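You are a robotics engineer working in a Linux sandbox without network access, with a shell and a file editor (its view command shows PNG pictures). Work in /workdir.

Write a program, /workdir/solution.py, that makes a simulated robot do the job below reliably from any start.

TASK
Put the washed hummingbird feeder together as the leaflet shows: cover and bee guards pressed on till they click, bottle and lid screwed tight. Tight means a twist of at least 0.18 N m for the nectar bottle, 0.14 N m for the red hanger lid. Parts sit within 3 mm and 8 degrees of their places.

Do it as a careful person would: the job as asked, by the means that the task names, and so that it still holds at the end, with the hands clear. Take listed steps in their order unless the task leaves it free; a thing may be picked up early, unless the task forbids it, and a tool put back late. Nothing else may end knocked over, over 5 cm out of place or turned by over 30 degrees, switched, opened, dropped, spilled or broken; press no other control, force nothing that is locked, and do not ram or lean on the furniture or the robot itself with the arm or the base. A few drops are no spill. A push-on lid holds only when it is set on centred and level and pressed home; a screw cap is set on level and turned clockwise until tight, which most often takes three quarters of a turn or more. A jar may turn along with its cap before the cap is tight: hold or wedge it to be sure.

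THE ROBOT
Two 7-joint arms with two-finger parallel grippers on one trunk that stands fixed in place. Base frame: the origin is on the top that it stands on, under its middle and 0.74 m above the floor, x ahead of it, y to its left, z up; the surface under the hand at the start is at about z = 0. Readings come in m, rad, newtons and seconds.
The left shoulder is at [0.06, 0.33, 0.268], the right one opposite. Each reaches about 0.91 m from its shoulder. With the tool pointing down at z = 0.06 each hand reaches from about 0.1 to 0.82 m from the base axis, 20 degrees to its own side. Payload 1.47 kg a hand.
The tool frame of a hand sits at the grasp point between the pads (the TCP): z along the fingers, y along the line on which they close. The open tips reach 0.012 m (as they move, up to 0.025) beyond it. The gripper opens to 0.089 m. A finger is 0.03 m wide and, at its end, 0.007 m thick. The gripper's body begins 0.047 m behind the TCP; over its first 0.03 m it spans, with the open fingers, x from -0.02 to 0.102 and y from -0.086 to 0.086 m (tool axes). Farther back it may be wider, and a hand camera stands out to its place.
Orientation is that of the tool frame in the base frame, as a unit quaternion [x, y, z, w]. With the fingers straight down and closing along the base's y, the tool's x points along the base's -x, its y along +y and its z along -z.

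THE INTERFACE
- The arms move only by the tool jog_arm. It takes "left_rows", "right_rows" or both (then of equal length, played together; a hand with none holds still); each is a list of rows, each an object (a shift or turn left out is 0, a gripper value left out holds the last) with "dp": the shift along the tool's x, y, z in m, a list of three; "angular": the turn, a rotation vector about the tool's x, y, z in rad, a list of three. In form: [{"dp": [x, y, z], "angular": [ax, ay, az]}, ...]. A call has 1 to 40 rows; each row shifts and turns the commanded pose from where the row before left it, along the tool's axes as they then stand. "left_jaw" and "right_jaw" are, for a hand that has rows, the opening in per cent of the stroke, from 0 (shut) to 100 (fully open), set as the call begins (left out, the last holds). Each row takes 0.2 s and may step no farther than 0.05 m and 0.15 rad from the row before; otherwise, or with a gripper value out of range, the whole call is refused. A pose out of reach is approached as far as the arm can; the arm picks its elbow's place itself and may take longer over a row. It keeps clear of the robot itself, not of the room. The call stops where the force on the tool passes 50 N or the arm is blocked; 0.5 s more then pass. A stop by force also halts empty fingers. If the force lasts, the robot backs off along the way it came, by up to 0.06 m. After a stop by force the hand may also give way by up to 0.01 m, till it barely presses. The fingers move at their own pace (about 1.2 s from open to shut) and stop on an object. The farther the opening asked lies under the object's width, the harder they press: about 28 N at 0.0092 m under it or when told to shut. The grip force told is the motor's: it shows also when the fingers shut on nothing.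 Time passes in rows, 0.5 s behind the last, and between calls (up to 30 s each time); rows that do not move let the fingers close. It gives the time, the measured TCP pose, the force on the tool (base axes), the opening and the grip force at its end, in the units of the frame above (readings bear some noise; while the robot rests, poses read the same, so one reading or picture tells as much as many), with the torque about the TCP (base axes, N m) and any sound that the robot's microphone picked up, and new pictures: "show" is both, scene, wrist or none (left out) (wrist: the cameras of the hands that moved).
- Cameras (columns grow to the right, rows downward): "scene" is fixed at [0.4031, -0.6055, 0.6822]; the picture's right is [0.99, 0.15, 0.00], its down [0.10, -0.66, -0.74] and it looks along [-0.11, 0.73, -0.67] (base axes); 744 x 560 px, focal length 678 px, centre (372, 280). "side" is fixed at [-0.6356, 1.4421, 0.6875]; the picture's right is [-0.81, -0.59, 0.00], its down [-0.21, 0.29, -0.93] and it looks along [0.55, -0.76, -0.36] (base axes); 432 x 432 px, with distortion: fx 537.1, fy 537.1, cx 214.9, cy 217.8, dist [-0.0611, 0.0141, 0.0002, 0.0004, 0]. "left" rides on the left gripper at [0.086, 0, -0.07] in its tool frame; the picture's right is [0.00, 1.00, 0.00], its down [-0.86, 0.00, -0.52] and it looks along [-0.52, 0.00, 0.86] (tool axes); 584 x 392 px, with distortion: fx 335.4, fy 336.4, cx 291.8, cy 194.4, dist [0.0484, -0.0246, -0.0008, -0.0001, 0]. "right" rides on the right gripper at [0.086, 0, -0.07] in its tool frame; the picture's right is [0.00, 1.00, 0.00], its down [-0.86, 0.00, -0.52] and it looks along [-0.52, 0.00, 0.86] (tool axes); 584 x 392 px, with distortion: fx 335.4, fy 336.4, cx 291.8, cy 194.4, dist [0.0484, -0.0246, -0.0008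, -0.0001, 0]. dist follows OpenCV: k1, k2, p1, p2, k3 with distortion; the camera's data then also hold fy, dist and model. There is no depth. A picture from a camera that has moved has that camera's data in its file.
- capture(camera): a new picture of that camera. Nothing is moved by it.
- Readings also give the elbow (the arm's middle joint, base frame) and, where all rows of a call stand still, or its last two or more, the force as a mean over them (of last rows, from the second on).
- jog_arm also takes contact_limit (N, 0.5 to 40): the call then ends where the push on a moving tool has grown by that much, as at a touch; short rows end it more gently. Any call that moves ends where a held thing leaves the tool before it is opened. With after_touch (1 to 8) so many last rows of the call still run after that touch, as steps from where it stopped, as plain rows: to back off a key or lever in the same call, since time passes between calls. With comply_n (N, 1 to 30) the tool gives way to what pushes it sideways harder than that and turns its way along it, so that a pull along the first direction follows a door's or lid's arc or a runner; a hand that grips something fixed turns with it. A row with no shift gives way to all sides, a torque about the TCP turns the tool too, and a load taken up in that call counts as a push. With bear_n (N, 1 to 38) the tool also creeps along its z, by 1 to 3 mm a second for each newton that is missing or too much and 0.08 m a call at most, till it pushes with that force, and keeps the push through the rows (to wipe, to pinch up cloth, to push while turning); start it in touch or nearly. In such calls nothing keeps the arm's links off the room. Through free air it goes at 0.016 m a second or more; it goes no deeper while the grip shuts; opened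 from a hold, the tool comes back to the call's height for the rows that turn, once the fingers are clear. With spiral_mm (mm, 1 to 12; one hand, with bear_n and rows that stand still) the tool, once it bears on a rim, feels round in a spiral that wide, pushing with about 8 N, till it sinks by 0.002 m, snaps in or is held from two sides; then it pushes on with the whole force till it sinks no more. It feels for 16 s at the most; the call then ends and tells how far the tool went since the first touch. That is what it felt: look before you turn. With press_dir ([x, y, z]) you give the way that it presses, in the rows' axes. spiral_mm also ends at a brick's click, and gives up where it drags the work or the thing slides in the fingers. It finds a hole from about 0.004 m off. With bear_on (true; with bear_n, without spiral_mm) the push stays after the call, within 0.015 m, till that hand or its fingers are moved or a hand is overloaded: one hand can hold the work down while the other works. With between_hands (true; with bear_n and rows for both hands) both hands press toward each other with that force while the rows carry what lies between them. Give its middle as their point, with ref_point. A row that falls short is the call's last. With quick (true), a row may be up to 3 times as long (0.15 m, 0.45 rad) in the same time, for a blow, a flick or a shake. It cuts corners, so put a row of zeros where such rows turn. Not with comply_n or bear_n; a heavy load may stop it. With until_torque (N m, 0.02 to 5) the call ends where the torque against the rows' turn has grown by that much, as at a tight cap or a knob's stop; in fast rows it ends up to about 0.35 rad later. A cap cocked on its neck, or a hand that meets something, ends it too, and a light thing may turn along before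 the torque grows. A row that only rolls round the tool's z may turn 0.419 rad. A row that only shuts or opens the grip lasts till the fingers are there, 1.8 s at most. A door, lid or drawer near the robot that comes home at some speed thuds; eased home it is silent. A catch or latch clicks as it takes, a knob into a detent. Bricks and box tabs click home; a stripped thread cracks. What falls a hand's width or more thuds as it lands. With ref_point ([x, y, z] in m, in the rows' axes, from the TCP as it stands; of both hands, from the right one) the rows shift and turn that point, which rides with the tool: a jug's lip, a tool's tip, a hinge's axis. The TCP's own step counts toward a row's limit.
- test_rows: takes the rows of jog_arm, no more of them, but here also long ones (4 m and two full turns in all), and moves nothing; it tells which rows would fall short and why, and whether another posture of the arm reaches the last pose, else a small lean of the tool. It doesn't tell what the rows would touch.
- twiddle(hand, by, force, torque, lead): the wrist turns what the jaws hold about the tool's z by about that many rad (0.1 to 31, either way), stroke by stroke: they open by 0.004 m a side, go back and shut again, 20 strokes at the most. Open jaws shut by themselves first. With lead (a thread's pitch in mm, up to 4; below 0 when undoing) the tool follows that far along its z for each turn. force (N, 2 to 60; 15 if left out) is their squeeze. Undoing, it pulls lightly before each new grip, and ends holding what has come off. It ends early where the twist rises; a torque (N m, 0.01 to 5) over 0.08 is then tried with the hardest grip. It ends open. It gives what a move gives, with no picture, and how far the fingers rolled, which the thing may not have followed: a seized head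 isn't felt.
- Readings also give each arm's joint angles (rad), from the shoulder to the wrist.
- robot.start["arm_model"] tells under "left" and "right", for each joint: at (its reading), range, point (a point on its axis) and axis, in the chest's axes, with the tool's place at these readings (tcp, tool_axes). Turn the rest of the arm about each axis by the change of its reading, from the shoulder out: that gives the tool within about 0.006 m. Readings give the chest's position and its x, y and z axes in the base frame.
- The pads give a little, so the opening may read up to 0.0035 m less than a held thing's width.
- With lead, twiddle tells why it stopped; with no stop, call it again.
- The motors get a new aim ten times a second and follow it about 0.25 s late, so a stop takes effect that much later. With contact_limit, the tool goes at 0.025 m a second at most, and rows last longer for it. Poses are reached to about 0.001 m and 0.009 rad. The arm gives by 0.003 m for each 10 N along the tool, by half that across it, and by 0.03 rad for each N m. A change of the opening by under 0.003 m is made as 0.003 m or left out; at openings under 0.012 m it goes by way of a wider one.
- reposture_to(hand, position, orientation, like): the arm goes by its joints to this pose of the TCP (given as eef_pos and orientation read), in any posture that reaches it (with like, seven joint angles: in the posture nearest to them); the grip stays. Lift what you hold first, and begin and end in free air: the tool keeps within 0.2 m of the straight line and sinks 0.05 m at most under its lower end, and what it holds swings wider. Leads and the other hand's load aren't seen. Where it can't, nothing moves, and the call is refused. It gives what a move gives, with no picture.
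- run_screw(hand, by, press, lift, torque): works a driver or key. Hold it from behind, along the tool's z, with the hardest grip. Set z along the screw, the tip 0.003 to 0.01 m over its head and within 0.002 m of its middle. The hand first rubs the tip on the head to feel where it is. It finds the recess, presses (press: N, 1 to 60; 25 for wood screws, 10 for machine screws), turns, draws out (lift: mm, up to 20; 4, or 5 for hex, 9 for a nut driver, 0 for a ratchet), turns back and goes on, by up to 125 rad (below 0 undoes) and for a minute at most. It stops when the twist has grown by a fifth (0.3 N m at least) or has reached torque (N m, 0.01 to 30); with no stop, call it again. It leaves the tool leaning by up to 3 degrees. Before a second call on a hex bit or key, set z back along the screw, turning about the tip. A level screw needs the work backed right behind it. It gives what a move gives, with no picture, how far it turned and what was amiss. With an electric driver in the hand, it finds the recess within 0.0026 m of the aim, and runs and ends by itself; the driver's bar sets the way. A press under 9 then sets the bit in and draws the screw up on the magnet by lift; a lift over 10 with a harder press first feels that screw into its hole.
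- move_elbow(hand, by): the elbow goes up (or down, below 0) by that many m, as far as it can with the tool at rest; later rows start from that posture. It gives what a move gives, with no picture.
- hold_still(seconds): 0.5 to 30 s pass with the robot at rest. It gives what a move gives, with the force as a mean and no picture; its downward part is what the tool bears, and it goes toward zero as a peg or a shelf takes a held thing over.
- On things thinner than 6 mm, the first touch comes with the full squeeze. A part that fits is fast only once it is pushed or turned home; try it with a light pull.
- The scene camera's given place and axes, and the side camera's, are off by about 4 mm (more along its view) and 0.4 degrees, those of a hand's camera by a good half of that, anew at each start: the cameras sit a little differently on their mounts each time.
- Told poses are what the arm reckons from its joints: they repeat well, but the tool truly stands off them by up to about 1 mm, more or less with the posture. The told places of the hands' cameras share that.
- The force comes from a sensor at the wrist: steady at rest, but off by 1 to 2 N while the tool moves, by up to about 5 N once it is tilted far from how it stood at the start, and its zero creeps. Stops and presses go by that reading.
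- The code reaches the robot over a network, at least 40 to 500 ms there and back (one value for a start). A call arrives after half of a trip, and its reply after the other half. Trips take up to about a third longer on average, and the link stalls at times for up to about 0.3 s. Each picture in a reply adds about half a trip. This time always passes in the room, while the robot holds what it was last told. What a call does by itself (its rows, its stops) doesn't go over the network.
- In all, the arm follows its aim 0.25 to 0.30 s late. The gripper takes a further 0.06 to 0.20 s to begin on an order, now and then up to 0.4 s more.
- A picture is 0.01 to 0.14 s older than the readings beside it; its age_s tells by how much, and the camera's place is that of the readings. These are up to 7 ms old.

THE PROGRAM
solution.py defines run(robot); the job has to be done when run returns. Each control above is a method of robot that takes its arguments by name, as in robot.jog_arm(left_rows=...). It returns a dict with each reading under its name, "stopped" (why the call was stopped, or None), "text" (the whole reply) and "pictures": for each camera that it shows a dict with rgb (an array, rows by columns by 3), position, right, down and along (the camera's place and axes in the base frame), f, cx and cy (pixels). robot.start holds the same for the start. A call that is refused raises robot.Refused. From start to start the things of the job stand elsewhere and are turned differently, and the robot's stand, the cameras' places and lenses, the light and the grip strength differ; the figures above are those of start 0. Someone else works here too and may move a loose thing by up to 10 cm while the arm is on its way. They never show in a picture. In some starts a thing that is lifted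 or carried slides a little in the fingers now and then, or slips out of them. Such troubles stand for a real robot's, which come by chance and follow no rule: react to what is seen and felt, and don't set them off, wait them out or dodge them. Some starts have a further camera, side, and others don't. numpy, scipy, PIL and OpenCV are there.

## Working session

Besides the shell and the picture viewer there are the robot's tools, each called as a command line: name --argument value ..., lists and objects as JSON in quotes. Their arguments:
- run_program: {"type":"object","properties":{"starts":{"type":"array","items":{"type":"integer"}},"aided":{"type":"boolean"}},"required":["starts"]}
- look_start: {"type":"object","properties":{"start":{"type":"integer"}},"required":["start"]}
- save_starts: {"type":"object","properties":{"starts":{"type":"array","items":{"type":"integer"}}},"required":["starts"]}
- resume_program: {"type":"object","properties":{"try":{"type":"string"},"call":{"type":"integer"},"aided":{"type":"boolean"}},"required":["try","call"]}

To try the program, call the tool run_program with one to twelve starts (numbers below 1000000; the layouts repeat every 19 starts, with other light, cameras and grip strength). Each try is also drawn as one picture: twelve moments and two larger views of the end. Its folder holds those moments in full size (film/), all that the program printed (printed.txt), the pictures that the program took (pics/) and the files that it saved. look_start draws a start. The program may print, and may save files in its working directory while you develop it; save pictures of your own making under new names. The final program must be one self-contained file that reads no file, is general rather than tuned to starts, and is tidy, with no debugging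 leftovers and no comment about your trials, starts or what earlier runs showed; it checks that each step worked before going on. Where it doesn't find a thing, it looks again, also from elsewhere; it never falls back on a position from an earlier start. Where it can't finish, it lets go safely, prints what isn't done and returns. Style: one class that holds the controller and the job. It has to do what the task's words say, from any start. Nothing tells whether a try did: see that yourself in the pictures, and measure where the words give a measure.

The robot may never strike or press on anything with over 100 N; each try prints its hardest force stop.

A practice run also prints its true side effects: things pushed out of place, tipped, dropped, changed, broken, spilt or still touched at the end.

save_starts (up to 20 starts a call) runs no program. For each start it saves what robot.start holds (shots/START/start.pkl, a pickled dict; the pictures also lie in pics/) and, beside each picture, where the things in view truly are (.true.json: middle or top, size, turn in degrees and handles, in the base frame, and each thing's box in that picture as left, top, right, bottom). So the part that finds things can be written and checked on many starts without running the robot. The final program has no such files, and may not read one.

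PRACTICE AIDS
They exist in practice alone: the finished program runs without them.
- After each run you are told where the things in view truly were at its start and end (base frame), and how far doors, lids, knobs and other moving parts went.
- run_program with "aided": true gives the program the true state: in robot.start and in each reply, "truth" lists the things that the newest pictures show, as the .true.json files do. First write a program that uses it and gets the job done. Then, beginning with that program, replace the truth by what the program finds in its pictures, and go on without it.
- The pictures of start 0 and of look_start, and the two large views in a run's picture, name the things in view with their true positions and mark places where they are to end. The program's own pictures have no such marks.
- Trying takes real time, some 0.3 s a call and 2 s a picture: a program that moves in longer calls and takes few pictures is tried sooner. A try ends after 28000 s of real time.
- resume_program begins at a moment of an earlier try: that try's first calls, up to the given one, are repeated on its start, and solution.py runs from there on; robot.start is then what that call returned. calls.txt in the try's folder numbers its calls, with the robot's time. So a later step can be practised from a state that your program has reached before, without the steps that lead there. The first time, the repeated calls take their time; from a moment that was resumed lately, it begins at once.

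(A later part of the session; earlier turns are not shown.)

```bash
cd /workdir && cat src/00_head* src/10_arm* src/15_room*
```

```text
"""Puts the hummingbird feeder together as its leaflet shows.

Lengths are in metres, angles in radians. A pose is a pair (position, rotation
matrix). The origin of a part is the middle of its underside; that of the
bottle is the middle of its neck's mouth, with z along its axis.
"""
import re
from collections import Counter
from contextlib import suppress
from functools import lru_cache, partial
from itertools import count, islice, permutations, product
from types import SimpleNamespace

import cv2
import numpy as np
from scipy.ndimage import map_coordinates, maximum_filter
from scipy.spatial import Delaunay
from scipy.spatial.distance import cdist
from scipy.spatial.transform import Rotation

HANDS = ("left", "right")
UP = np.array([0.0, 0.0, 1.0])
STROKE = 0.0889
DEGREE = np.pi / 180
STROKE_TURN = 4.4


def other_hand(hand):
    return HANDS[hand == "left"]


def turn(vector):
    """The rotation matrix of a rotation vector."""
    return Rotation.from_rotvec(np.array(vector, float)).as_matrix()


def turn_between(first, second):
    """The rotation vector, in base axes, that takes one rotation to another."""
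    return Rotation.from_matrix(second @ first.T).as_rotvec()


def heading(yaw, tilt=0.0):
    """A tool with its camera toward yaw, pointing down or tilted toward yaw."""
    return turn(yaw * UP) @ np.diag([1.0, -1.0, -1.0]) @ turn([0, tilt, 0])


def level(angle):
    """The level unit vector at this azimuth."""
    return np.array([np.cos(angle), np.sin(angle), 0.0])


def azimuth(vector):
    return np.arctan2(vector[1], vector[0])


def wrapped(angle, period=2 * np.pi):
    return (angle + period / 2) % period - period / 2


def apart(first, second):
    """The distance of two points as seen from above."""
    return float(np.hypot(first[0] - second[0], first[1] - second[1]))


def placed(pose, points):
    return np.asarray(points) @ pose[1].T + pose[0]


def chained(first, second):
    return placed(first, second[0]), first[1] @ second[1]


def inverse(pose):
    return -pose[1].T @ pose[0], pose[1].T


def raised(pose, by):
    return pose[0] + by * UP, pose[1]


def stood_off(tool, by):
    """A tool pose raised and, as far as it is tilted, drawn back."""
    return tool[0] + by * UP - 0.03 * tool[1][:, 2] * [1, 1, 0], tool[1]


def is_close(first, second, distance, angle):
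    return (np.linalg.norm(first[0] - second[0]) < distance
            and np.linalg.norm(turn_between(first[1], second[1])) < angle)


def rings(*profile, about=(0, 0), points=48):
    """Points on level circles, each given as (radius, height) in millimetres."""
    angles = np.linspace(0, 2 * np.pi, points, endpoint=False)
    return 1e-3 * np.vstack([
        np.c_[about[0] + radius * np.cos(angles), about[1] + radius * np.sin(angles),
              np.full(points, height)]
        for radius, height in profile])


def grid(xs, ys, zs):
    return np.array(list(product(xs, ys, zs)), float)


def on_sheet(spots):
    """Spots of the leaflet's sheet, in millimetres, as points of the leaflet."""
    return 1e-3 * np.array(spots) @ np.array([(1, 0, 0), SHEET]) - [0, LEAFLET[1], 0]


def middle(pose, kind):
    return placed(pose, [0, 0, 0.065 if kind == "bottle" else 0.005])


@lru_cache(maxsize=None)
def bulk_points(kind):
    """Points on the edges of the cylinders that enclose a part."""
    return np.vstack([rings((1e3 * radius, 1e3 * low), (1e3 * radius, 1e3 * high), points=24)
                      for radius, low, high in BULK[kind]])


def tipped(yaw, tilt):
    """The rotation of a part that has tipped over, so that its underside faces toward yaw."""
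    return turn(yaw * UP) @ turn([0, -tilt, 0])


def resting(kind, spot, rotation):
    """The pose of a part that touches the table, turned so, with its middle over a spot."""
    position = spot - middle((0, rotation), kind)
    return np.r_[position[:2], -(bulk_points(kind) @ rotation[2]).min()], rotation


def settled(kind, pose):
    """The pose in which a part comes to rest when it is let go like this on the table."""
    axis = pose[1][:, 2]
    tilt = np.arccos(np.clip(axis[2], -1, 1))
    rest = min(RESTS.get(kind, (0,)), key=lambda rest: abs(rest * DEGREE - tilt)) * DEGREE
    return resting(kind, middle(pose, kind), turn((rest - tilt) * np.cross(UP, level(azimuth(axis)))) @ pose[1])


def is_toppled(kind, pose):
    return kind in RIGHTING and pose[1][2, 2] < 0.9


def grip_for(kind, pose):
    return GRIPS["hub" if kind == "flower" and pose[1][2, 2] < -0.9 else kind]


def tip_depth(gap):
    """How far the finger tips reach beyond the TCP; the fingers swing on links."""
    return np.sqrt(0.055 ** 2 - (gap / 2 - 0.009) ** 2) - 0.0297


# The hand camera's nominal place in the tool frame.
MOUNT = (np.array([0.086, 0.0, -0.0704]), turn([0, -0.5434, 0]) @ turn(np.pi / 2 * UP))

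# The edges of an open finger as its camera sees them, from the middle of the
# pad's lower edge: first end, second end, number of samples.
FINGER_EDGES = (
    ((0.015, 0.0025, -0.00115), (0.015, 0.0065, -0.00115), 6),
    ((0.015, 0.00797, -0.002), (0.015, 0.00797, -0.015), 10),
    ((0.012, 0.00095, 0.0), (-0.009, 0.00095, 0.0), 12),
    ((-0.015, 0.0006, -0.006), (-0.015, 0.0006, -0.028), 10))

# What each kind of part looks like: the mix of red, green and blue in which it outshines
# its ground, and what makes up its outline: convex solids, holes right through it, and rims
# with the side on which the part lies. Bores (radius, height, side) tell which way up it is.
RED, GREEN, YELLOW = (1, -1, 0), (-1, 1, 0), (0.3, 0.7, -1)
WHITE, BLACK, CLEAR, BLUISH = (0, 0.3, 0.7), (-1, 0, 0), (-0.7, 0, 1.1), (-1, 0, 1.1)
LOOKS = {
    "basin": dict(colour=CLEAR, contrast=4, solids=[rings((62, 0), (62, 3.5)), rings((56, 3.5), (56, 30))],
                  rims=[(rings((56, 30)), 1), (rings((53, 30)), -1)]),
    "rim": dict(colour=CLEAR, contrast=4, rims=[(rings((56, 30)), 1), (rings((53, 30)), -1)]),
    "perch": dict(colour=GREEN, solids=[rings((60.5, 0), (60.5, 13.7))],
                  holes=[rings((57, 0)), rings((57, 13.7))],
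                  rims=[(rings((85.2, 2.5)), 1), (rings((79.6, 2.5)), -1)]),
    "rail": dict(colour=GREEN, rims=[(rings((85.2, 6)), 1), (rings((79.6, 6)), -1)]),
    "cover": dict(colour=RED, solids=[rings((60.3, 0), (60.3, 11.7), (59, 13))]),
    "flower": dict(colour=WHITE, solids=[
        rings((9.3, 8.7), (9.3, 11), about=7.9 * level(k * 72 * DEGREE), points=24) for k in range(5)],
        bores=[(4.8, 11, 1), (4.3, 0, -1)]),
    "guard": dict(colour=YELLOW, solids=[rings((7.6, 0), (7.5, 9.5), (6.6, 11.5), (4, 14.3), points=24)],
                  bores=[(1.4, 14.3, 1), (4.3, 0.5, -1)]),
    "seal": dict(colour=BLACK, contrast=4.5, solids=[rings((15.5, 0), (15.5, 6))],
                 holes=[rings((10, 0)), rings((10, 6))]),
    "bottle": dict(colour=BLUISH, contrast=3, solids=[
        rings((15.5, 0), (15.5, 19)), rings((15.5, 19), (28, 35), (28, 102)), rings((25, 102), (25, 112))]),
    "lid": dict(colour=RED, solids=[rings((29.1, 0), (29.1, 12), (28, 15), (8, 20))]),
}

# The perch's band and rail, cut into convex pieces.
PERCH_PIECES = [rings(*product(radii, heights), points=24).reshape(4, 24, 3)[:, [k - 1, k]].reshape(-1, 3)
                for radii, heights in (((57, 61), (0, 14)), ((79.5, 86), (-1, 5))) for k in range(24)]

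# How each kind stands out on a map of the table: the radii between which it shows its
# colour and between which the table does, its height there, and the least excess.
# Larger kinds come first.
BLOBS = dict(
    cover=((0.022, 0.055), (0.068, 0.082), 0.013, 0.6), lid=((0, 0.025), (0.038, 0.052), 0.015, 0.7),
    perch=((0.056, 0.062), (0.03, 0.05), 0.008, 0.22), basin=((0, 0.055), (0.068, 0.085), 0.015, 0.14),
    bottle=((0, 0.026), (0.06, 0.075), 0.028, 0.25), flower=((0.005, 0.014), (0.022, 0.032), 0.01, 0.45),
    guard=((0, 0.006), (0.014, 0.022), 0.008, 0.35), seal=((0.01, 0.015), (0.02, 0.027), 0.004, 0.6))

# How many there are of each kind, and the cylinders that enclose one: radius,
# lower end, upper end.
COUNT = dict(basin=1, perch=1, cover=1, flower=4, guard=4, seal=1, bottle=1, lid=1)
BULK = dict(basin=[(0.062, 0, 0.004), (0.056, 0, 0.030)], perch=[(0.086, 0, 0.005), (0.061, 0, 0.014)],
            cover=[(0.0605, 0, 0.013), (0.045, 0, 0.031)], flower=[(0.017, 0.0085, 0.011), (0.008, 0, 0.011)],
            guard=[(0.0076, 0, 0.0105), (0.005, 0, 0.0145)], seal=[(0.0155, 0, 0.006)],
            bottle=[(0.028, 0.022, 0.112), (0.0155, 0, 0.022)], lid=[(0.0295, 0, 0.015), (0.012, 0, 0.028), (0.001, 0, 0.037)])

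# The tilts at which parts can rest on the table, the usual one first, and the turn
# that brings a toppled one to the next better of them; both in degrees.
RESTS = dict(flower=(0, 180), guard=(0, 180, 90, 140), bottle=(90,), lid=(0, 143, 90))
RIGHTING = dict(flower=95, guard=75, lid=90)

# How each kind is gripped: the height of the finger tips over its underside, the
# opening on the way to it, the opening asked for, the opening that then results,
# and how far over the grip the hand stays on its way there and back. A flower that
# lies on its face is gripped by its hub.
GRIPS = {kind: SimpleNamespace(tips=tips, open=wide, shut=shut, width=width, over=over)
         for kind, (tips, wide, shut, width, over) in dict(
             basin=(0.015, 0.022, 0, 0.0053, 0.09), perch=(0.007, 0.02, 0, 0.0053, 0.1),
             cover=(0.015, 0.052, 0, 0.04, 0.07), flower=(0.002, 0.046, 0.026, 0.0304, 0.06),
             hub=(0.0037, 0.046, 0, 0.016, 0.06),
             guard=(0.0015, 0.03, 0, 0.015, 0.06), seal=(0.0015, 0.045, 0, 0.0155, 0.06),
             bottle=(0, 0.08, 0, 0.056, 0.08), lid=(0.002, 0.08, 0, 0.0586, 0.07)).items()}

# The grip on the cover's socket, above the flowers, and how far the feeder is tipped by it.
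SOCKET = SimpleNamespace(tips=0.0457, open=0.05, width=0.04)
TIPPING = 54 * DEGREE

# How each kind is fitted. Its heights on the feeder: from where the feeder is looked
# at, where it may first touch, where the hand stops with it (give or take the play),
# and where it is when home. Then the opening that lets it go.
SEATS = {kind: SimpleNamespace(over=over, entry=entry, stop=stop, play=play, home=home, open=wide)
         for kind, (over, entry, stop, play, home, wide) in dict(
             perch=(0.065, 0.03, 0.0205, 0.0045, 0.0035, 0.014), cover=(0.09, 0.03, 0.023, 0.003, 0.022, 0.052),
             flower=(0.088, 0.053, 0.034, 0.003, 0.034, 0.039), guard=(0.088, 0.053, 0.0466, 0.002, 0.0454, 0.024),
             seal=(0.086, 0.0505, 0.048, 0.003, 0.035, 0.036), bottle=(0.072, 0.0515, 0.0473, 0.002, 0.04, 0.08),
             lid=(0.187, 0.152, 0.1474, 0.002, 0.141, 0.08)).items()}

# The pushes, in rising order, under which a part is to click home.
PRESSES = dict(cover=(30, 38), guard=(18, 24, 30))

# How a part is screwed. The TCP's heights: for the strokes, where the palm meets the
# part once that is home, and for the tightening. Then the push that holds the feeder
# to the table meanwhile, and the twists that are reached.
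SCREWS = dict(bottle=SimpleNamespace(stroke=0.14, palm=0.1055, firm=0.1055, push=30, twists=(0.3, 0.35)),
              lid=SimpleNamespace(stroke=0.1708, palm=0.1315, firm=0.165, push=16, twists=(0.2, 0.26)))

# Balls (x, y, z, radius) that enclose a finger, from the middle of its pad's lower
# edge, the rest of the hand, from the TCP, and the pole between the arms.
FINGER = np.vstack([
    np.c_[grid((-0.0115, -0.004, 0.004, 0.0115), (0.0035,), (-0.003, -0.009, -0.015)), [0.0045] * 12],
    np.c_[grid((-0.008, 0.008), (0.007,), (-0.026, -0.038)), [0.01] * 4],
    [(0, 0.016, -0.055, 0.018), (0, 0.02, -0.072, 0.022)]])
HAND = np.vstack([
    np.c_[grid((0,), (-0.02, 0.02), (-0.073,)), [0.028] * 2],
    np.c_[grid((0,), (-0.022, 0.022), (-0.1, -0.13)), [0.042] * 4],
    [(0, 0, -0.165, 0.05), (0, 0, -0.205, 0.052), (-0.053, 0, -0.11, 0.032),
     (0.088, 0, -0.076, 0.026), (0.064, 0, -0.098, 0.018)]])
POLE = np.vstack([
    [(0, 0, 0.02, 0.055), (0, 0, 0.07, 0.055), (0.04, 0, 0.09, 0.035), (-0.06, 0, 0.1, 0.045)],
    np.linspace((0, 0, 0.12, 0.03), (-0.16, 0, 0.8, 0.03), 18)])

# The middles of the tops of the cover's four ports.
PORTS = rings((41, 31), points=4)

# The leaflet: half its width and depth, its height, and the way its sheet rises
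# from its foot; then red and blank spots on the sheet (across, up; millimetres).
LEAFLET = np.array([0.21, 0.0965, 0.265])
SHEET = np.array([0, np.cos(62 * DEGREE), np.sin(62 * DEGREE)])
RED_SPOTS = ((50, 233), (150, 218), (-150, 130), (-75, 115), (-25, 113), (50, 120), (150, 120),
             (150, 157), (-101, 84), (-101, 35), (101, 48))
BLANK_SPOTS = ((-175, 30), (-175, 75), (-35, 30), (-35, 75), (30, 30), (175, 30), (175, 75),
               (10, 150), (100, 150), (175, 285))

# The part of the table that the hands can reach, as a map.
MAP_CORNER, MAP_SIZE = np.array([-0.15, -1.0]), np.array([1.2, 2.0])


class Setback(Exception):
    """A step did not work; it may be tried again."""


class FeederJob:
    """The controller of both arms and the assembly that they do."""

    TRIES = 8

    def __init__(self, robot):
        self.robot = robot
        self.readings = dict(robot.start)
        self.chains = {hand: self.read_chain(hand) for hand in HANDS}
        self.stand = np.vstack([POLE] + [self.column_balls(hand) for hand in HANDS])
        self.mounts = {hand: MOUNT for hand in HANDS}
        self.held = {hand: None for hand in HANDS}
        self.calibrations = {hand: [] for hand in HANDS}
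        self.barred = {hand: [] for hand in HANDS}
        self.aims = {}
        self.grips_tried = []
        self.parts = []
        self.tabletop = [pose[0] for hand in HANDS for pose in (self.tool(hand), [self.shoulder(hand)])]
        self.numbers = count()
        self.missed = {}
        self.leaflet = self.wall = None
        self.clicked = False

    # ---------------------------------------------------------------- readings

    def call(self, control, **arguments):
        """Run one control of the robot, keep what it reads and hears, and watch what the hands hold."""
        reply = getattr(self.robot, control)(**arguments)
        self.readings.update(reply)
        for sounds in re.findall(r"^heard:.*", reply["text"], re.MULTILINE):
            for sound in re.findall("snap|click|pop", sounds):
                self.clicked = sound != "pop"
        for hand, part in self.held.items():
            if part and self.gap(hand) < part.grip.width - min(0.0035, 0.6 * part.grip.width):
                self.forget(part)
                raise Setback(f"the {part.kind} slipped out of the {hand} hand")
        return reply

    def tool(self, hand):
        return (np.array(self.readings[hand + "_eef_pos"], float),
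                Rotation.from_quat(self.readings[hand + "_orientation"]).as_matrix())

    def joints(self, hand):
        return np.array(self.readings[hand + "_joint angles"], float)

    def gap(self, hand):
        return float(np.clip(self.readings[hand + "_finger_gap"], 0, STROKE))

    def load(self, hand):
        """The weight that a resting tool bears, but for the sensor's zero."""
        return -self.readings[hand + "_contact_force"][2]

    # -------------------------------------------------------------- kinematics

    def read_chain(self, hand):
        model = self.readings["arm_model"][hand]
        chest = np.array(self.readings["chest position"]), np.array(self.readings["chest axes"]).T
        axes = np.array(model["axis"]) @ chest[1].T
        axes /= np.linalg.norm(axes, axis=1, keepdims=True)
        rotation = Rotation.from_matrix(chest[1] @ np.array(model["tool_axes"]).T).as_matrix()
        return SimpleNamespace(
            angles=np.array(model["at"]), limits=np.array(model["range"]), axes=axes,
            points=placed(chest, model["point"]), crosses=[np.cross(np.eye(3), axis) for axis in axes],
            tool=(placed(chest, model["tcp"]), rotation))

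    def shoulder(self, hand):
        return self.chains[hand].points[0]

    def forward(self, hand, joints):
        """The tool's pose, and a point and the axis of each joint, at these angles."""
        chain = self.chains[hand]
        shift, rotation, points, axes = np.zeros(3), np.eye(3), [], []
        for point, axis, cross, angle in zip(chain.points, chain.axes, chain.crosses, joints - chain.angles):
            points.append(rotation @ point + shift)
            axes.append(rotation @ axis)
            rotation = rotation @ (np.eye(3) + np.sin(angle) * cross + (1 - np.cos(angle)) * cross @ cross)
            shift = points[-1] - rotation @ point
        return chained((shift, rotation), chain.tool), np.array(points), np.array(axes)

    def solve(self, hand, pose, swivel=0.0, near=None):
        """Joint angles for a pose, elbow up and well inside their ranges, or None."""
        chain = self.chains[hand]
        if near is None:
            out = azimuth(pose[0] - 0.2 * pose[1][:, 2] - self.shoulder(hand))
            joints = np.array([out * np.sign(chain.axes[0, 2]) - 0.8 * swivel, 0, swivel, 1.8, 0, 1.2, 0])
            (_, rotation), _, axes = self.forward(hand, joints)
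            joints[6] = azimuth(rotation.T @ pose[1][:, 0]) * np.sign(axes[6] @ rotation[:, 2])
        else:
            joints = np.array(near)
        free = [0, 1, 3, 4, 5, 6]
        for _ in range(40):
            (position, rotation), points, axes = self.forward(hand, joints)
            error = np.r_[pose[0] - position, 0.3 * turn_between(rotation, pose[1])]
            if np.linalg.norm(error) < 3e-4:
                joints[6] = wrapped(joints[6])
                room = np.minimum(joints - chain.limits[:, 0], chain.limits[:, 1] - joints)
                return joints if room.min() > 0.12 and joints[3] > 0.5 else None
            slopes = np.r_[np.cross(axes, position - points).T, 0.3 * axes.T][:, free]
            step = np.linalg.solve(slopes.T @ slopes + 1e-4 * np.eye(6), slopes.T @ error)
            joints[free] += step / max(1, np.abs(step).max() / 0.4)
        return None

    # --------------------------------------------------------------- clearance

    @staticmethod
    def hand_balls(tool, gap):
        finger = FINGER + [0, gap / 2, tip_depth(gap), 0]
        balls = np.r_[finger, finger * [1, -1, 1, 1], HAND]
        return np.c_[placed(tool, balls[:, :3]), balls[:, 3]]

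    @staticmethod
    def part_balls(kind, pose):
        points = bulk_points(kind)
        return np.c_[placed(pose, points), np.zeros(len(points))]

    def column_balls(self, hand):
        return np.linspace([*self.shoulder(hand)[:2], 0.005, 0.064], [*self.shoulder(hand), 0.054], 10)

    def arm_balls(self, hand, joints):
        """The tool's pose at these angles, and balls round the links that move."""
        tool, points, axes = self.forward(hand, joints)
        shoulder, upper, elbow, wrist = points[1:5]
        bulges = 0.062 * np.sign(axes[0, 2]) * axes
        fore = wrist + axes[4] * (axes[4] @ (elbow - wrist))
        middle, lower = (shoulder + upper) / 2, (fore + wrist) / 2
        centres = [shoulder + bulges[1], (shoulder + middle) / 2 + bulges[1], middle, upper,
                   elbow - bulges[3], fore - bulges[3] / 2, (fore + lower) / 2, lower,
                   (lower + wrist) / 2 - bulges[5], wrist - bulges[5], wrist, points[6] - 0.1 * tool[1][:, 2]]
        return tool, np.c_[centres, np.full(len(centres), 0.062)]

    def robot_balls(self, hand, joints=None):
        """Balls round an arm, its hand and what that holds."""
        tool, arm = self.arm_balls(hand, self.joints(hand) if joints is None else joints)
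        part = self.held[hand]
        load = [self.part_balls(part.kind, chained(tool, part.in_hand))] if part else []
        return np.vstack([arm, self.hand_balls(tool, self.gap(hand)), *load])

    @staticmethod
    def between(first, second):
        """The least distance between two sets of balls."""
        return float((cdist(first[:, :3], second[:, :3]) - first[:, 3:] - second[:, 3]).min())

    def from_leaflet(self, points):
        """How far points are from the leaflet and from the wall that it stands against."""
        if self.leaflet is None:
            return np.full(len(points), np.inf)
        local = placed(inverse(self.leaflet), points)
        front = (local + [0, LEAFLET[1], 0]) @ np.cross([1, 0, 0], SHEET)
        side = np.abs(local[:, 0]) - LEAFLET[0]
        profile = np.maximum(front, local[:, 2] - LEAFLET[2])
        sheet = np.hypot(np.maximum(side, 0), np.maximum(profile, 0)) + np.minimum(np.maximum(side, profile), 0)
        return np.minimum(sheet - 0.008, self.wall[1] - points @ self.wall[0])

    def note_leaflet(self, pose):
        """Enter the leaflet, and the wall: that is behind it, and behind the arms as they stand."""
        toward = level(azimuth(pose[1][:, 1]) - wrapped(azimuth(pose[1][:, 1]), np.pi / 2))
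        rear = placed(pose, grid((-1, 1), (1,), (0,)) * LEAFLET) @ toward
        arms = np.vstack([self.robot_balls(hand) for hand in HANDS])
        self.leaflet, self.wall = pose, (toward, max(*rear, *(arms[:, :3] @ toward + arms[:, 3])))

    def from_parts(self, points, skip=()):
        """How far points are from the parts that no hand holds."""
        distances = np.full(len(points), np.inf)
        for part in self.parts:
            if part not in skip and part not in self.held.values():
                local = (points - part.pose[0]) @ part.pose[1]
                reach = np.hypot(local[:, 0], local[:, 1])
                for radius, low, high in BULK[part.kind]:
                    beside, beyond = reach - radius, np.maximum(low - local[:, 2], local[:, 2] - high)
                    outside = np.hypot(np.maximum(beside, 0), np.maximum(beyond, 0))
                    distances = np.minimum(distances, outside + np.minimum(np.maximum(beside, beyond), 0))
        return distances

    def room(self, balls, skip=()):
        """How much room balls have from the parts, the leaflet, the wall, the robot's stand
        and, but for the small ones of the finger tips, the table."""
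        table = np.where(balls[:, 3] > 0.015, balls[:, 2], np.inf)
        things = np.min([self.from_parts(balls[:, :3], skip), self.from_leaflet(balls[:, :3]), table], axis=0)
        return min((things - balls[:, 3]).min(), self.between(balls, self.stand))

    def arm_room(self, arm):
        """How much room the links have; those at the shoulder sit on the stand."""
        return min(self.room(arm[3:]), (self.from_leaflet(arm[:3, :3]) - arm[:3, 3]).min())

    def leeway(self, hand, joints, balls):
        """How much room an arm has from itself and, as it were, from the postures that it could not reach."""
        barred = [0.1 * np.abs(joints - other)[:6].max() - 0.01 for other in self.barred[hand]]
        return min([self.between(balls[:3], balls[8:]), *barred])

    def passage(self, hand, joints):
        """How much room an arm has in this posture, from the table and from itself too."""
        balls = self.robot_balls(hand, joints)
        return min(self.arm_room(balls), (balls[:, 2] - balls[:, 3]).min(), self.leeway(hand, joints, balls))
```

```bash
cd /workdir && cat src/20_move* src/30_see*
```

```text
    # ------------------------------------------------------------------ motion

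    def aim(self, hand):
        """The pose from which a tool's next rows count: the one last asked for, while that is known."""
        return self.aims.get(hand) or self.tool(hand)

    def jog(self, hand, pose=None, gap=None, step=0.03, swing=0.12, still=0, **options):
        """Move a tool straight to a pose, step by step; tell why it stopped, or None."""
        position, rotation = start = self.aim(hand)
        rows = []
        if pose is not None:
            shift, twist = pose[0] - position, rotation.T @ turn_between(rotation, pose[1])
            number = int(max(np.linalg.norm(shift) / step, np.linalg.norm(twist) / swing)) + 1
            rows = [dict(dp=((rotation @ turn(twist * k / number)).T @ shift / number).tolist(),
                         angular=(twist / number).tolist()) for k in range(number)]
        rows += [dict(dp=[0, 0, 0])] * max(still, not rows)
        if gap is not None:
            options[hand + "_jaw"] = float(np.clip(100 * gap / STROKE, 0, 100))
        known = self.aims.pop(hand, None)
        for first in range(0, len(rows), 40):
            reply = self.call("jog_arm", **{hand + "_rows": rows[first:first + 40]}, **options)
            if reply["stopped"]:
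                return reply["stopped"]
        if known and "bear_n" not in options and np.linalg.norm((pose or start)[0] - self.tool(hand)[0]) < 0.005:
            self.aims[hand] = pose or start
        return None

    def look(self, hand, pose=None, **options):
        """Move to a pose, if one is given, come to rest and take a picture."""
        self.jog(hand, pose, still=3, show="wrist", **options)
        return self.view(self.readings["pictures"][hand], hand)

    def swing(self, hand, joints):
        """Go by the joints to these angles, in shorter hops if need be; tell whether the arm got there."""
        position, rotation = pose = self.forward(hand, joints)[0]
        self.aims.pop(hand, None)
        try:
            reply = self.call("reposture_to", hand=hand, position=position.tolist(), like=joints.tolist(),
                              orientation=Rotation.from_matrix(rotation).as_quat().tolist())
        except self.robot.Refused:
            if np.abs(joints - self.joints(hand)).max() > 0.25:
                return self.swing(hand, (self.joints(hand) + joints) / 2) and self.swing(hand, joints)
            self.jog(hand, pose, step=0.015)
            return is_close(self.tool(hand), pose, 0.015, 0.15)
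        if reply["stopped"]:
            raise Setback(f"the {hand} arm was stopped on its way")
        self.aims[hand] = pose
        return True

    def align(self, hand, pose):
        """Close in on a pose from above till the tool stands right over it."""
        for above in (0.004, 0.002, 0):
            self.jog(hand, raised(pose, above), step=0.015, still=2)
            if apart(self.tool(hand)[0], pose[0]) < 0.0007:
                break
            self.aims.pop(hand, None)

    def lift(self, hand, by, **options):
        return self.jog(hand, raised(self.aim(hand), by), **options)

    def lower(self, hand, by, touch):
        """Go straight down, gently, till the tool touches with this force."""
        return self.lift(hand, -by, step=0.002, contact_limit=touch)

    # ------------------------------------------------------------------ travel

    def postures(self, hand, poses):
        """Joint angles, one set for each pose, in which the arm is clear of the room; or None."""
        if any(np.linalg.norm(placed(pose, [0, 0, -0.247]) - self.shoulder(hand)) > 0.71 for pose in poses):
            return None
        now = self.joints(hand)
        stay = [(0, now)] * bool(np.linalg.norm(poses[0][0] - self.tool(hand)[0]) < 0.12 and abs(now[2]) < 1.6)
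        for swivel, near in stay + [(swivel, None) for swivel in (0, 0.5, -0.5, 1.0, -1.0, 1.5, -1.5)]:
            found = []
            for pose in poses:
                joints = self.solve(hand, pose, swivel, found[-1] if found else near)
                if joints is None or abs(joints[5]) < 0.3 or (found and np.abs(joints - found[-1]).max() > 1.2):
                    break
                tool, arm = self.arm_balls(hand, joints)
                if min(self.arm_room(arm), self.leeway(hand, joints, np.r_[arm, self.hand_balls(tool, STROKE)])) < 0.012:
                    break
                found.append(joints)
            else:
                return found
        return None

    def sweep(self, hand, first, second):
        """Postures close together along the way by the joints from one posture to another."""
        length = np.abs(second - first) @ [0.7, 0.7, 0.5, 0.6, 0.25, 0.3, 0.12]
        return np.linspace(first, second, int(length / 0.025) + 2)

    def detours(self, hand, joints):
        """Postures above this one or drawn back from it."""
        position, rotation = self.forward(hand, joints)[0]
        out = azimuth(position - self.shoulder(hand))
        found = [self.solve(hand, (position + by * UP, rotation), near=joints) for by in (0.05, 0.12, 0.25)]
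        for reach, height in ((0.45, 0.2), (0.3, 0.2), (0.45, 0.38), (0.36, 0.5)):
            back = self.solve(hand, (self.shoulder(hand) * [1, 1, 0] + reach * level(out) + height * UP, heading(out)))
            found.append(None if back is None else np.r_[back[:6], joints[6]])
        return [joints for joints in found if joints is not None]

    def route(self, hand, goal, avoid=None):
        """Postures through which an arm reaches a goal without touching anything, or None."""
        def room(joints):
            spare = self.passage(hand, joints)
            return spare if avoid is None else min(spare, self.between(self.robot_balls(hand, joints), avoid))

        @lru_cache(maxsize=None)
        def passable(first, second):
            way = self.sweep(hand, stops[first], stops[second])
            ends = [room(way[0]) if first == 0 else np.inf, room(way[-1]) if second == 1 else np.inf]
            steps = np.arange(len(way))
            needed = np.minimum(np.minimum(ends[0] - 0.002 + 0.002 * steps, ends[1] - 0.002 + 0.002 * steps[::-1]), 0.02)
            return all(room(way[index]) >= needed[index] for index in np.argsort(np.abs(steps - len(way) / 2) % 4))

        stops = [self.joints(hand), goal]
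        if passable(0, 1):
            return [goal]
        stops += self.detours(hand, stops[0]) + self.detours(hand, goal)
        ways = [(0, *between, 1) for length in (1, 2) for between in permutations(range(2, len(stops)), length)]
        ways.sort(key=lambda way: np.linalg.norm(np.diff([stops[index] for index in way], axis=0), axis=1).sum() + 0.2 * len(way))
        for way in ways:
            if all(passable(*leg) for leg in zip(way, way[1:])):
                return [stops[index] for index in way[1:]]
        return None

    def follow(self, hand, route):
        """Go through postures in hops short enough for the arm to keep to the checked way."""
        for goal in route:
            start = self.joints(hand)
            hops = int(np.abs(goal - start)[:6].max() / 1.0) + 1
            for joints in np.linspace(start, goal, hops + 1)[1:]:
                if not self.swing(hand, joints):
                    self.barred[hand] += [joints, goal]
                    raise Setback(f"the {hand} arm finds no way")

    def parking(self, hand, balls):
        """The route, empty if none is needed, that takes an arm well clear of these balls; or None."""
        def clear(joints):
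            own = self.robot_balls(hand, joints)
            return min(self.between(own[3:], balls), 1.7 * self.between(own[:3], balls))

        now, outward, options = self.joints(hand), np.sign(self.shoulder(hand)[1]), []
        if clear(now) > 0.05:
            return []
        for angle, (reach, height) in product(range(-30, 121, 30), ((0.33, 0.3), (0.33, 0.5), (0.55, 0.45))):
            out = outward * angle * DEGREE
            spot = self.shoulder(hand) * [1, 1, 0] + reach * level(out) + height * UP
            for joints in self.postures(hand, [(spot, heading(out))]) or ():
                joints = np.r_[joints[:6], now[6] / 2]
                if self.passage(hand, joints) > 0.025 and clear(joints) > 0.02:
                    options.append((100 * max(0.09 - clear(joints), 0) + abs(angle - 55) / 50 + height, joints))
        other = self.robot_balls(other_hand(hand))
        routes = (self.route(hand, joints, other) for _, joints in sorted(options, key=lambda option: option[0])[:5])
        return next(filter(None, routes), None)

    def plans(self, options, gap, skip=(), margin=0.001):
        """Those of these (cost, hand, tool poses) that are free and in reach, the cheapest first."""
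        ranked = []
        for cost, hand, poses in options:
            hands = [self.hand_balls(pose, gap) for pose in poses]
            room = min(min(self.room(balls, skip), self.between(balls[-len(HAND):], self.stand) - 0.015)
                       for balls in hands)
            twist = np.linalg.norm(turn_between(self.tool(hand)[1], poses[0][1]))
            if room > margin:
                ranked.append((cost + 0.1 * twist + 60 * max(0.012 - room, 0), hand, poses))
        for _, hand, poses in sorted(ranked, key=lambda option: option[0]):
            postures = self.postures(hand, poses)
            if postures:
                yield SimpleNamespace(hand=hand, poses=poses, postures=postures)

    def choose(self, plans):
        """The first of these plans for which both arms find their ways, or None."""
        for plan in islice(plans, 20):
            hand, now = plan.hand, self.joints(plan.hand)
            plan.route = [] if np.abs(plan.postures[0] - now).max() < 0.15 else self.route(hand, plan.postures[0])
            if plan.route is None:
                continue
            stops = [now, *plan.route, *plan.postures]
            way = [joints for leg in zip(stops, stops[1:]) for joints in self.sweep(hand, *leg)[::-2]]
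            plan.parking = self.parking(other_hand(hand), np.vstack([self.robot_balls(hand, joints) for joints in way]))
            if plan.parking is not None:
                return plan
            # If the other arm cannot make way, there may be a way round it.
            other = self.robot_balls(other_hand(hand))
            if all(self.between(self.robot_balls(hand, joints), other) > 0.03 for joints in plan.postures):
                plan.parking, plan.route = [], self.route(hand, plan.postures[0], other)
                if plan.route:
                    return plan
        return None

    def travel(self, plan):
        """Bring an arm to the first posture of a plan, once the other one is out of its way."""
        self.follow(other_hand(plan.hand), plan.parking)
        self.follow(plan.hand, plan.route)
    # ----------------------------------------------------------------- cameras

    def view(self, picture, hand=None):
        """A picture with its camera's pose, and a mask of what the own fingers hide."""
        axes = np.array([picture["right"], picture["down"], picture["along"]], float).T
        view = SimpleNamespace(
            rgb=np.asarray(picture["rgb"], np.float32), hand=hand,
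            camera=(np.array(picture["position"], float), Rotation.from_matrix(axes).as_matrix()),
            focal=np.array([picture["f"], picture.get("fy", picture["f"])]),
            centre=np.array([picture["cx"], picture["cy"]]),
            lens=np.array(picture.get("dist", np.zeros(5)), float))
        view.hidden = np.zeros(view.rgb.shape[:2], np.uint8)
        if hand:
            view.tool = self.tool(hand)[0], view.camera[1] @ MOUNT[1].T
            view.gap = self.gap(hand)
            view.camera = chained(view.tool, self.mounts[hand])
            for side in (1, -1):
                pad = np.array([0, view.gap / 2, tip_depth(view.gap)])
                for box in (grid((-0.016, 0.016), (0, 0.009), (0, -0.06)),
                            grid((-0.016, 0.016), (0, 0.016), (-0.015, -0.06)),
                            np.r_[grid((-0.02, 0.02), (0, 0.02), (-0.03,)), grid((-0.02, 0.02), (0, 0.05), (-0.06,))]):
                    self.hide(view, placed(view.tool, (box + pad) * [1, side, 1]))
        return view

    def hide(self, view, points):
        """Mask the part of a picture that a convex solid covers."""
        pixels = self.project(view, points)
        pixels = pixels[np.isfinite(pixels).all(axis=1)]
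        if len(pixels) > 2:
            corners = cv2.convexHull(np.round(pixels).astype(np.int32))
            cv2.fillConvexPoly(view.hidden, corners, 1)
            cv2.polylines(view.hidden, [corners], True, 1, 5)

    def without(self, view, parts):
        """A picture with these parts masked as well."""
        bare = SimpleNamespace(**{**vars(view), "hidden": view.hidden.copy()})
        for part in parts:
            self.hide(bare, placed(part.pose, bulk_points(part.kind)))
        return bare

    @staticmethod
    def project(view, points):
        """The pixels of points; not a number for points behind the camera."""
        x, y, z = np.moveaxis((np.asarray(points) - view.camera[0]) @ view.camera[1], -1, 0)
        z = np.where(z > 0.01, z, np.nan)
        x, y = x / z, y / z
        square = np.minimum(x * x + y * y, 1.5)
        k1, k2, p1, p2, k3 = view.lens
        stretch = 1 + square * (k1 + square * (k2 + square * k3))
        return view.centre + view.focal * np.stack([
            x * stretch + 2 * p1 * x * y + p2 * (square + 2 * x * x),
            y * stretch + 2 * p2 * x * y + p1 * (square + 2 * y * y)], axis=-1)

    @staticmethod
    def unproject(view, pixels, height):
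        """Where the rays through pixels meet the level plane at this height."""
        matrix = np.r_[np.c_[np.diag(view.focal), view.centre], [UP]]
        flat = cv2.undistortPoints(np.array(pixels, float).reshape(-1, 1, 2), matrix, view.lens)[:, 0]
        rays = np.c_[flat, np.ones(len(flat))] @ view.camera[1].T
        return view.camera[0] + rays * ((height - view.camera[0][2]) / rays[:, 2])[:, None]

    @staticmethod
    def sample(image, pixels):
        pixels = np.nan_to_num(pixels, nan=-9.0)
        return map_coordinates(image, [pixels[..., 1], pixels[..., 0]], order=1, mode="nearest")

    def shows(self, view, pixels):
        """Which pixels lie in the picture and are not masked."""
        pixels = np.nan_to_num(pixels, nan=-9.0)
        inside = ((pixels > 3) & (pixels < np.array(view.hidden.shape[::-1]) - 4)).all(axis=-1)
        return inside & (self.sample(view.hidden, pixels) == 0)

    # ---------------------------------------------------------------- outlines

    def contour(self, view, points):
        """Points along the outline of a convex solid, their outward normals in the
        picture, and a function that tells how far outside it any pixels lie."""
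        pixels = self.project(view, points)
        if not np.isfinite(pixels).all():
            return np.zeros((0, 3)), np.zeros((0, 2)), lambda others: np.full(len(others), np.inf)
        first = cv2.convexHull(pixels.astype(np.float32), returnPoints=False)[:, 0]
        second = np.roll(first, -1)
        sides = pixels[second] - pixels[first]
        lengths = np.linalg.norm(sides, axis=1) + 1e-9
        normals = sides[:, ::-1] * [1, -1] / lengths[:, None]
        normals *= np.sign(np.sum(normals * (pixels[first] - pixels.mean(axis=0)), axis=1))[:, None]
        ends = np.cumsum(lengths)
        along = np.linspace(0, ends[-1], int(np.clip(ends[-1] / 3, 20, 160)), endpoint=False)
        side = np.searchsorted(ends, along)
        share = ((ends[side] - along) / lengths[side])[:, None]
        offsets = np.sum(normals * pixels[first], axis=1)
        return (points[first[side]] * share + points[second[side]] * (1 - share), normals[side],
                lambda others: (others @ normals.T - offsets).max(axis=1))

    def outline(self, view, kind, pose):
        """The points where a part borders on its ground, and normals that leave the part."""
        looks, found = LOOKS[kind], []
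        for name, sign in (("solids", 1), ("holes", -1)):
            contours = [self.contour(view, placed(pose, points)) for points in looks.get(name, ())]
            for own in contours:
                pixels = self.project(view, own[0])
                bare = np.ones(len(pixels), bool)
                for other in contours:
                    if other is not own:
                        bare &= sign * other[2](pixels) > -0.1
                found.append((own[0][bare], sign * own[1][bare]))
        for points, sign in looks.get("rims", ()):
            own = self.contour(view, placed(pose, points))
            found.append((own[0], sign * own[1]))
        points, normals = (np.vstack(column) for column in zip(*found))
        return points, normals

    def edges(self, image, pixels, normals, reach):
        """How far along each normal the image falls most steeply, and how steeply."""
        steps = np.arange(-reach - 1.5, reach + 1.6, 0.5)
        line = pixels[:, None] + steps[:, None] * normals[:, None]
        across = normals[:, None, ::-1] * [0.8, -0.8]
        profile = sum(self.sample(image, line + k * across) for k in (-1, 0, 1)) / 3
        fall = np.maximum(profile[:, :-3] + profile[:, 1:-2] - profile[:, 2:-1] - profile[:, 3:], 0) / 2
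        steps = steps[1:-2] + 0.25
        best = np.argmax((fall * np.exp(-0.5 * (steps / reach) ** 2))[:, 1:-1], axis=1) + 1
        before, peak, after = (fall[np.arange(len(pixels)), best + k] for k in (-1, 0, 1))
        between = np.clip(0.5 * (before - after) / np.minimum(before - 2 * peak + after, -1e-6), -1, 1)
        return steps[best] + 0.5 * between, peak

    def match(self, view, image, outline, pose, spread, reach, contrast=6.0, grain=1.0):
        """Shift and turn a pose till its outline lies on the edges of the image.

        spread tells how far it may be off along and about the base axes, reach how
        far the edges may lie, in grains of so many pixels. The result holds the
        pose, the share of the outline that is in sight and the share of that which
        lies on an edge.
        """
        spread, moved = np.array(spread, float), np.zeros(6)
        result = SimpleNamespace(pose=pose, seen=0.0, quality=0.0, contrast=0.0)
        for radius in (reach, max(reach * 0.6, 2), max(reach * 0.3, 2), 2, 1.5):
            points, normals = outline(pose)
            pixels = self.project(view, points)
            shown = self.shows(view, pixels)
            if shown.sum() < 8:
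                return result
            points, normals, pixels = points[shown], normals[shown], pixels[shown]
            offsets, strength = self.edges(image, pixels, grain * normals, radius)
            motions = [*np.eye(3), *(np.cross(axis, points - pose[0]) for axis in np.eye(3))]
            slopes = np.array([np.sum((self.project(view, points + 1e-4 * motion) - pixels) * normals, axis=1)
                               for motion in motions]).T * 1e4 * spread / grain
            step = np.zeros(6)
            for width in np.geomspace(radius, max(0.4, radius / 5), 6):
                weights = np.clip(strength / (2 * contrast), 0, 1) ** 2 / (1 + ((offsets - slopes @ step) / width) ** 2)
                weighted = slopes.T * weights
                step = np.linalg.solve(weighted @ slopes + 2 * np.eye(6), weighted @ offsets - 2 * moved)
            moved += step
            pose = pose[0] + (step * spread)[:3], turn((step * spread)[3:]) @ pose[1]
        good = (np.abs(offsets - slopes @ step) < 1.0) & (strength > contrast)
        return SimpleNamespace(pose=pose, seen=shown.mean(), quality=good.mean(), contrast=np.median(strength))

    def fit(self, view, kind, pose, within=0.004, spread=None):
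        """Match a part of this kind that lies within some distance of a pose."""
        if spread is None:
            spread = [0.02, 0.02, 0, 0, 0, 0.5 if kind == "flower" or abs(pose[1][2, 2]) < 0.99 else 0]
        scale = view.focal[0] / np.linalg.norm(middle(pose, kind) - view.camera[0])
        grain = max(1.0, 0.0005 * scale)
        return self.match(view, view.rgb @ np.float32(LOOKS[kind]["colour"]), lambda at: self.outline(view, kind, at),
                          pose, spread, max(2.5, within * scale / grain), LOOKS[kind].get("contrast", 6), grain)

    def darkness(self, view, kind, pose):
        """How much darker than its rim the bore is that a part in this pose shows; 0 if it shows none."""
        toward = (view.camera[0] - pose[0]) @ pose[1][:, 2] / np.linalg.norm(view.camera[0] - pose[0])
        for radius, height, side in LOOKS[kind].get("bores", ()):
            if side * toward > 0.3:
                points = placed(pose, rings((0.55 * radius, height), (radius + 1.7, height), points=12))
                bore, rim = np.split(self.sample(view.rgb[..., 1], self.project(view, points)) + 1, 2)
                return max(1 - np.percentile(bore, 70) / np.percentile(rim, 20), -0.2)
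        return 0.0

    def calibrate(self, view):
        """The camera's true place on its hand as the open fingers show it, and the match's quality."""
        bare = SimpleNamespace(**{**vars(view), "hidden": 0 * view.hidden, "camera": MOUNT})
        pad = np.array([0, view.gap / 2, tip_depth(view.gap)])
        sides = [(side, (np.linspace(*edge) + pad) * [1, side, 1]) for side in (1, -1) for edge in FINGER_EDGES]

        def outline(pose):
            normals = []
            for side, points in sides:
                pixels = self.project(bare, placed(pose, np.r_[points, [(pad + [0, 0.004, -0.01]) * [1, side, 1]]]))
                normal = (pixels[-2] - pixels[0])[::-1] * [1, -1]
                normal *= np.sign(normal @ (pixels[0] - pixels[-1])) / np.linalg.norm(normal)
                normals += [normal] * len(points)
            return placed(pose, np.vstack([points for _, points in sides])), np.array(normals)

        black = -16 * np.sqrt(view.rgb.mean(axis=2))
        found = max((self.match(bare, black, outline, (shift, np.eye(3)), [0.01] * 3 + [0.008] * 3, 14)
                     for shift in grid((-0.003, 0.003), (-0.003, 0.003), (0,))), key=lambda match: match.quality)
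        return chained(inverse(found.pose), MOUNT), found.quality

    def port_marks(self, view, pose, tops=PORTS):
        """Correct the cover's pose by the dark holes in its ports; None if too few show."""
        scale = view.focal[0] / np.linalg.norm(placed(pose, tops).mean(axis=0) - view.camera[0])
        red = view.rgb[..., 0]
        disc = cv2.getStructuringElement(cv2.MORPH_ELLIPSE, (int(0.004 * scale) | 1,) * 2)
        pits = cv2.morphologyEx(red, cv2.MORPH_BLACKHAT, disc)
        smooth = cv2.GaussianBlur(pits, (0, 0), 0.0007 * scale) * (1 - view.hidden)
        trials = [(pose[0] + shift, pose[1] @ turn(angle * UP))
                  for angle in np.arange(-45, 45, 1.0) * DEGREE
                  for shift in grid((-0.001, 0, 0.001), (-0.001, 0, 0.001), (0,))]
        pixels = self.project(view, np.array([placed(trial, tops) for trial in trials]))
        pose = trials[int(np.argmax((np.sqrt(self.sample(smooth, pixels)) * self.shows(view, pixels)).sum(axis=1)))]
        size = int(0.0022 * scale) + 1
        window = np.stack(np.meshgrid(*[np.arange(-size, size + 0.1, 0.5)] * 2), axis=-1).reshape(-1, 2)
        marks = {}
        for index, top in enumerate(placed(pose, tops)):
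            pixel = self.project(view, top)
            if not self.shows(view, pixel + window).all():
                continue
            depths = self.sample(smooth, pixel + window)
            if depths.max() > 18:
                pixels = pixel + window[np.argmax(depths)] + window
                weights = np.maximum(self.sample(pits, pixels) - 0.5 * depths.max(), 0) + 1e-9
                mark = self.unproject(view, weights @ pixels / weights.sum(), top[2])[0]
                if apart(mark, top) < 0.0015:
                    marks[index] = mark
        if len(marks) < 2:
            return None
        seen, model = np.array(list(marks.values())), placed(pose, tops[list(marks)])
        arms, targets = model - model.mean(axis=0), seen - seen.mean(axis=0)
        twist = turn(np.arctan2(np.cross(arms, targets)[:, 2].sum(), np.sum(arms * targets)) * UP)
        pose = seen.mean(axis=0) + twist @ (pose[0] - model.mean(axis=0)), twist @ pose[1]
        return SimpleNamespace(pose=pose, marks=marks,
                               error=np.abs(placed(pose, tops[list(marks)]) - seen).max())
```

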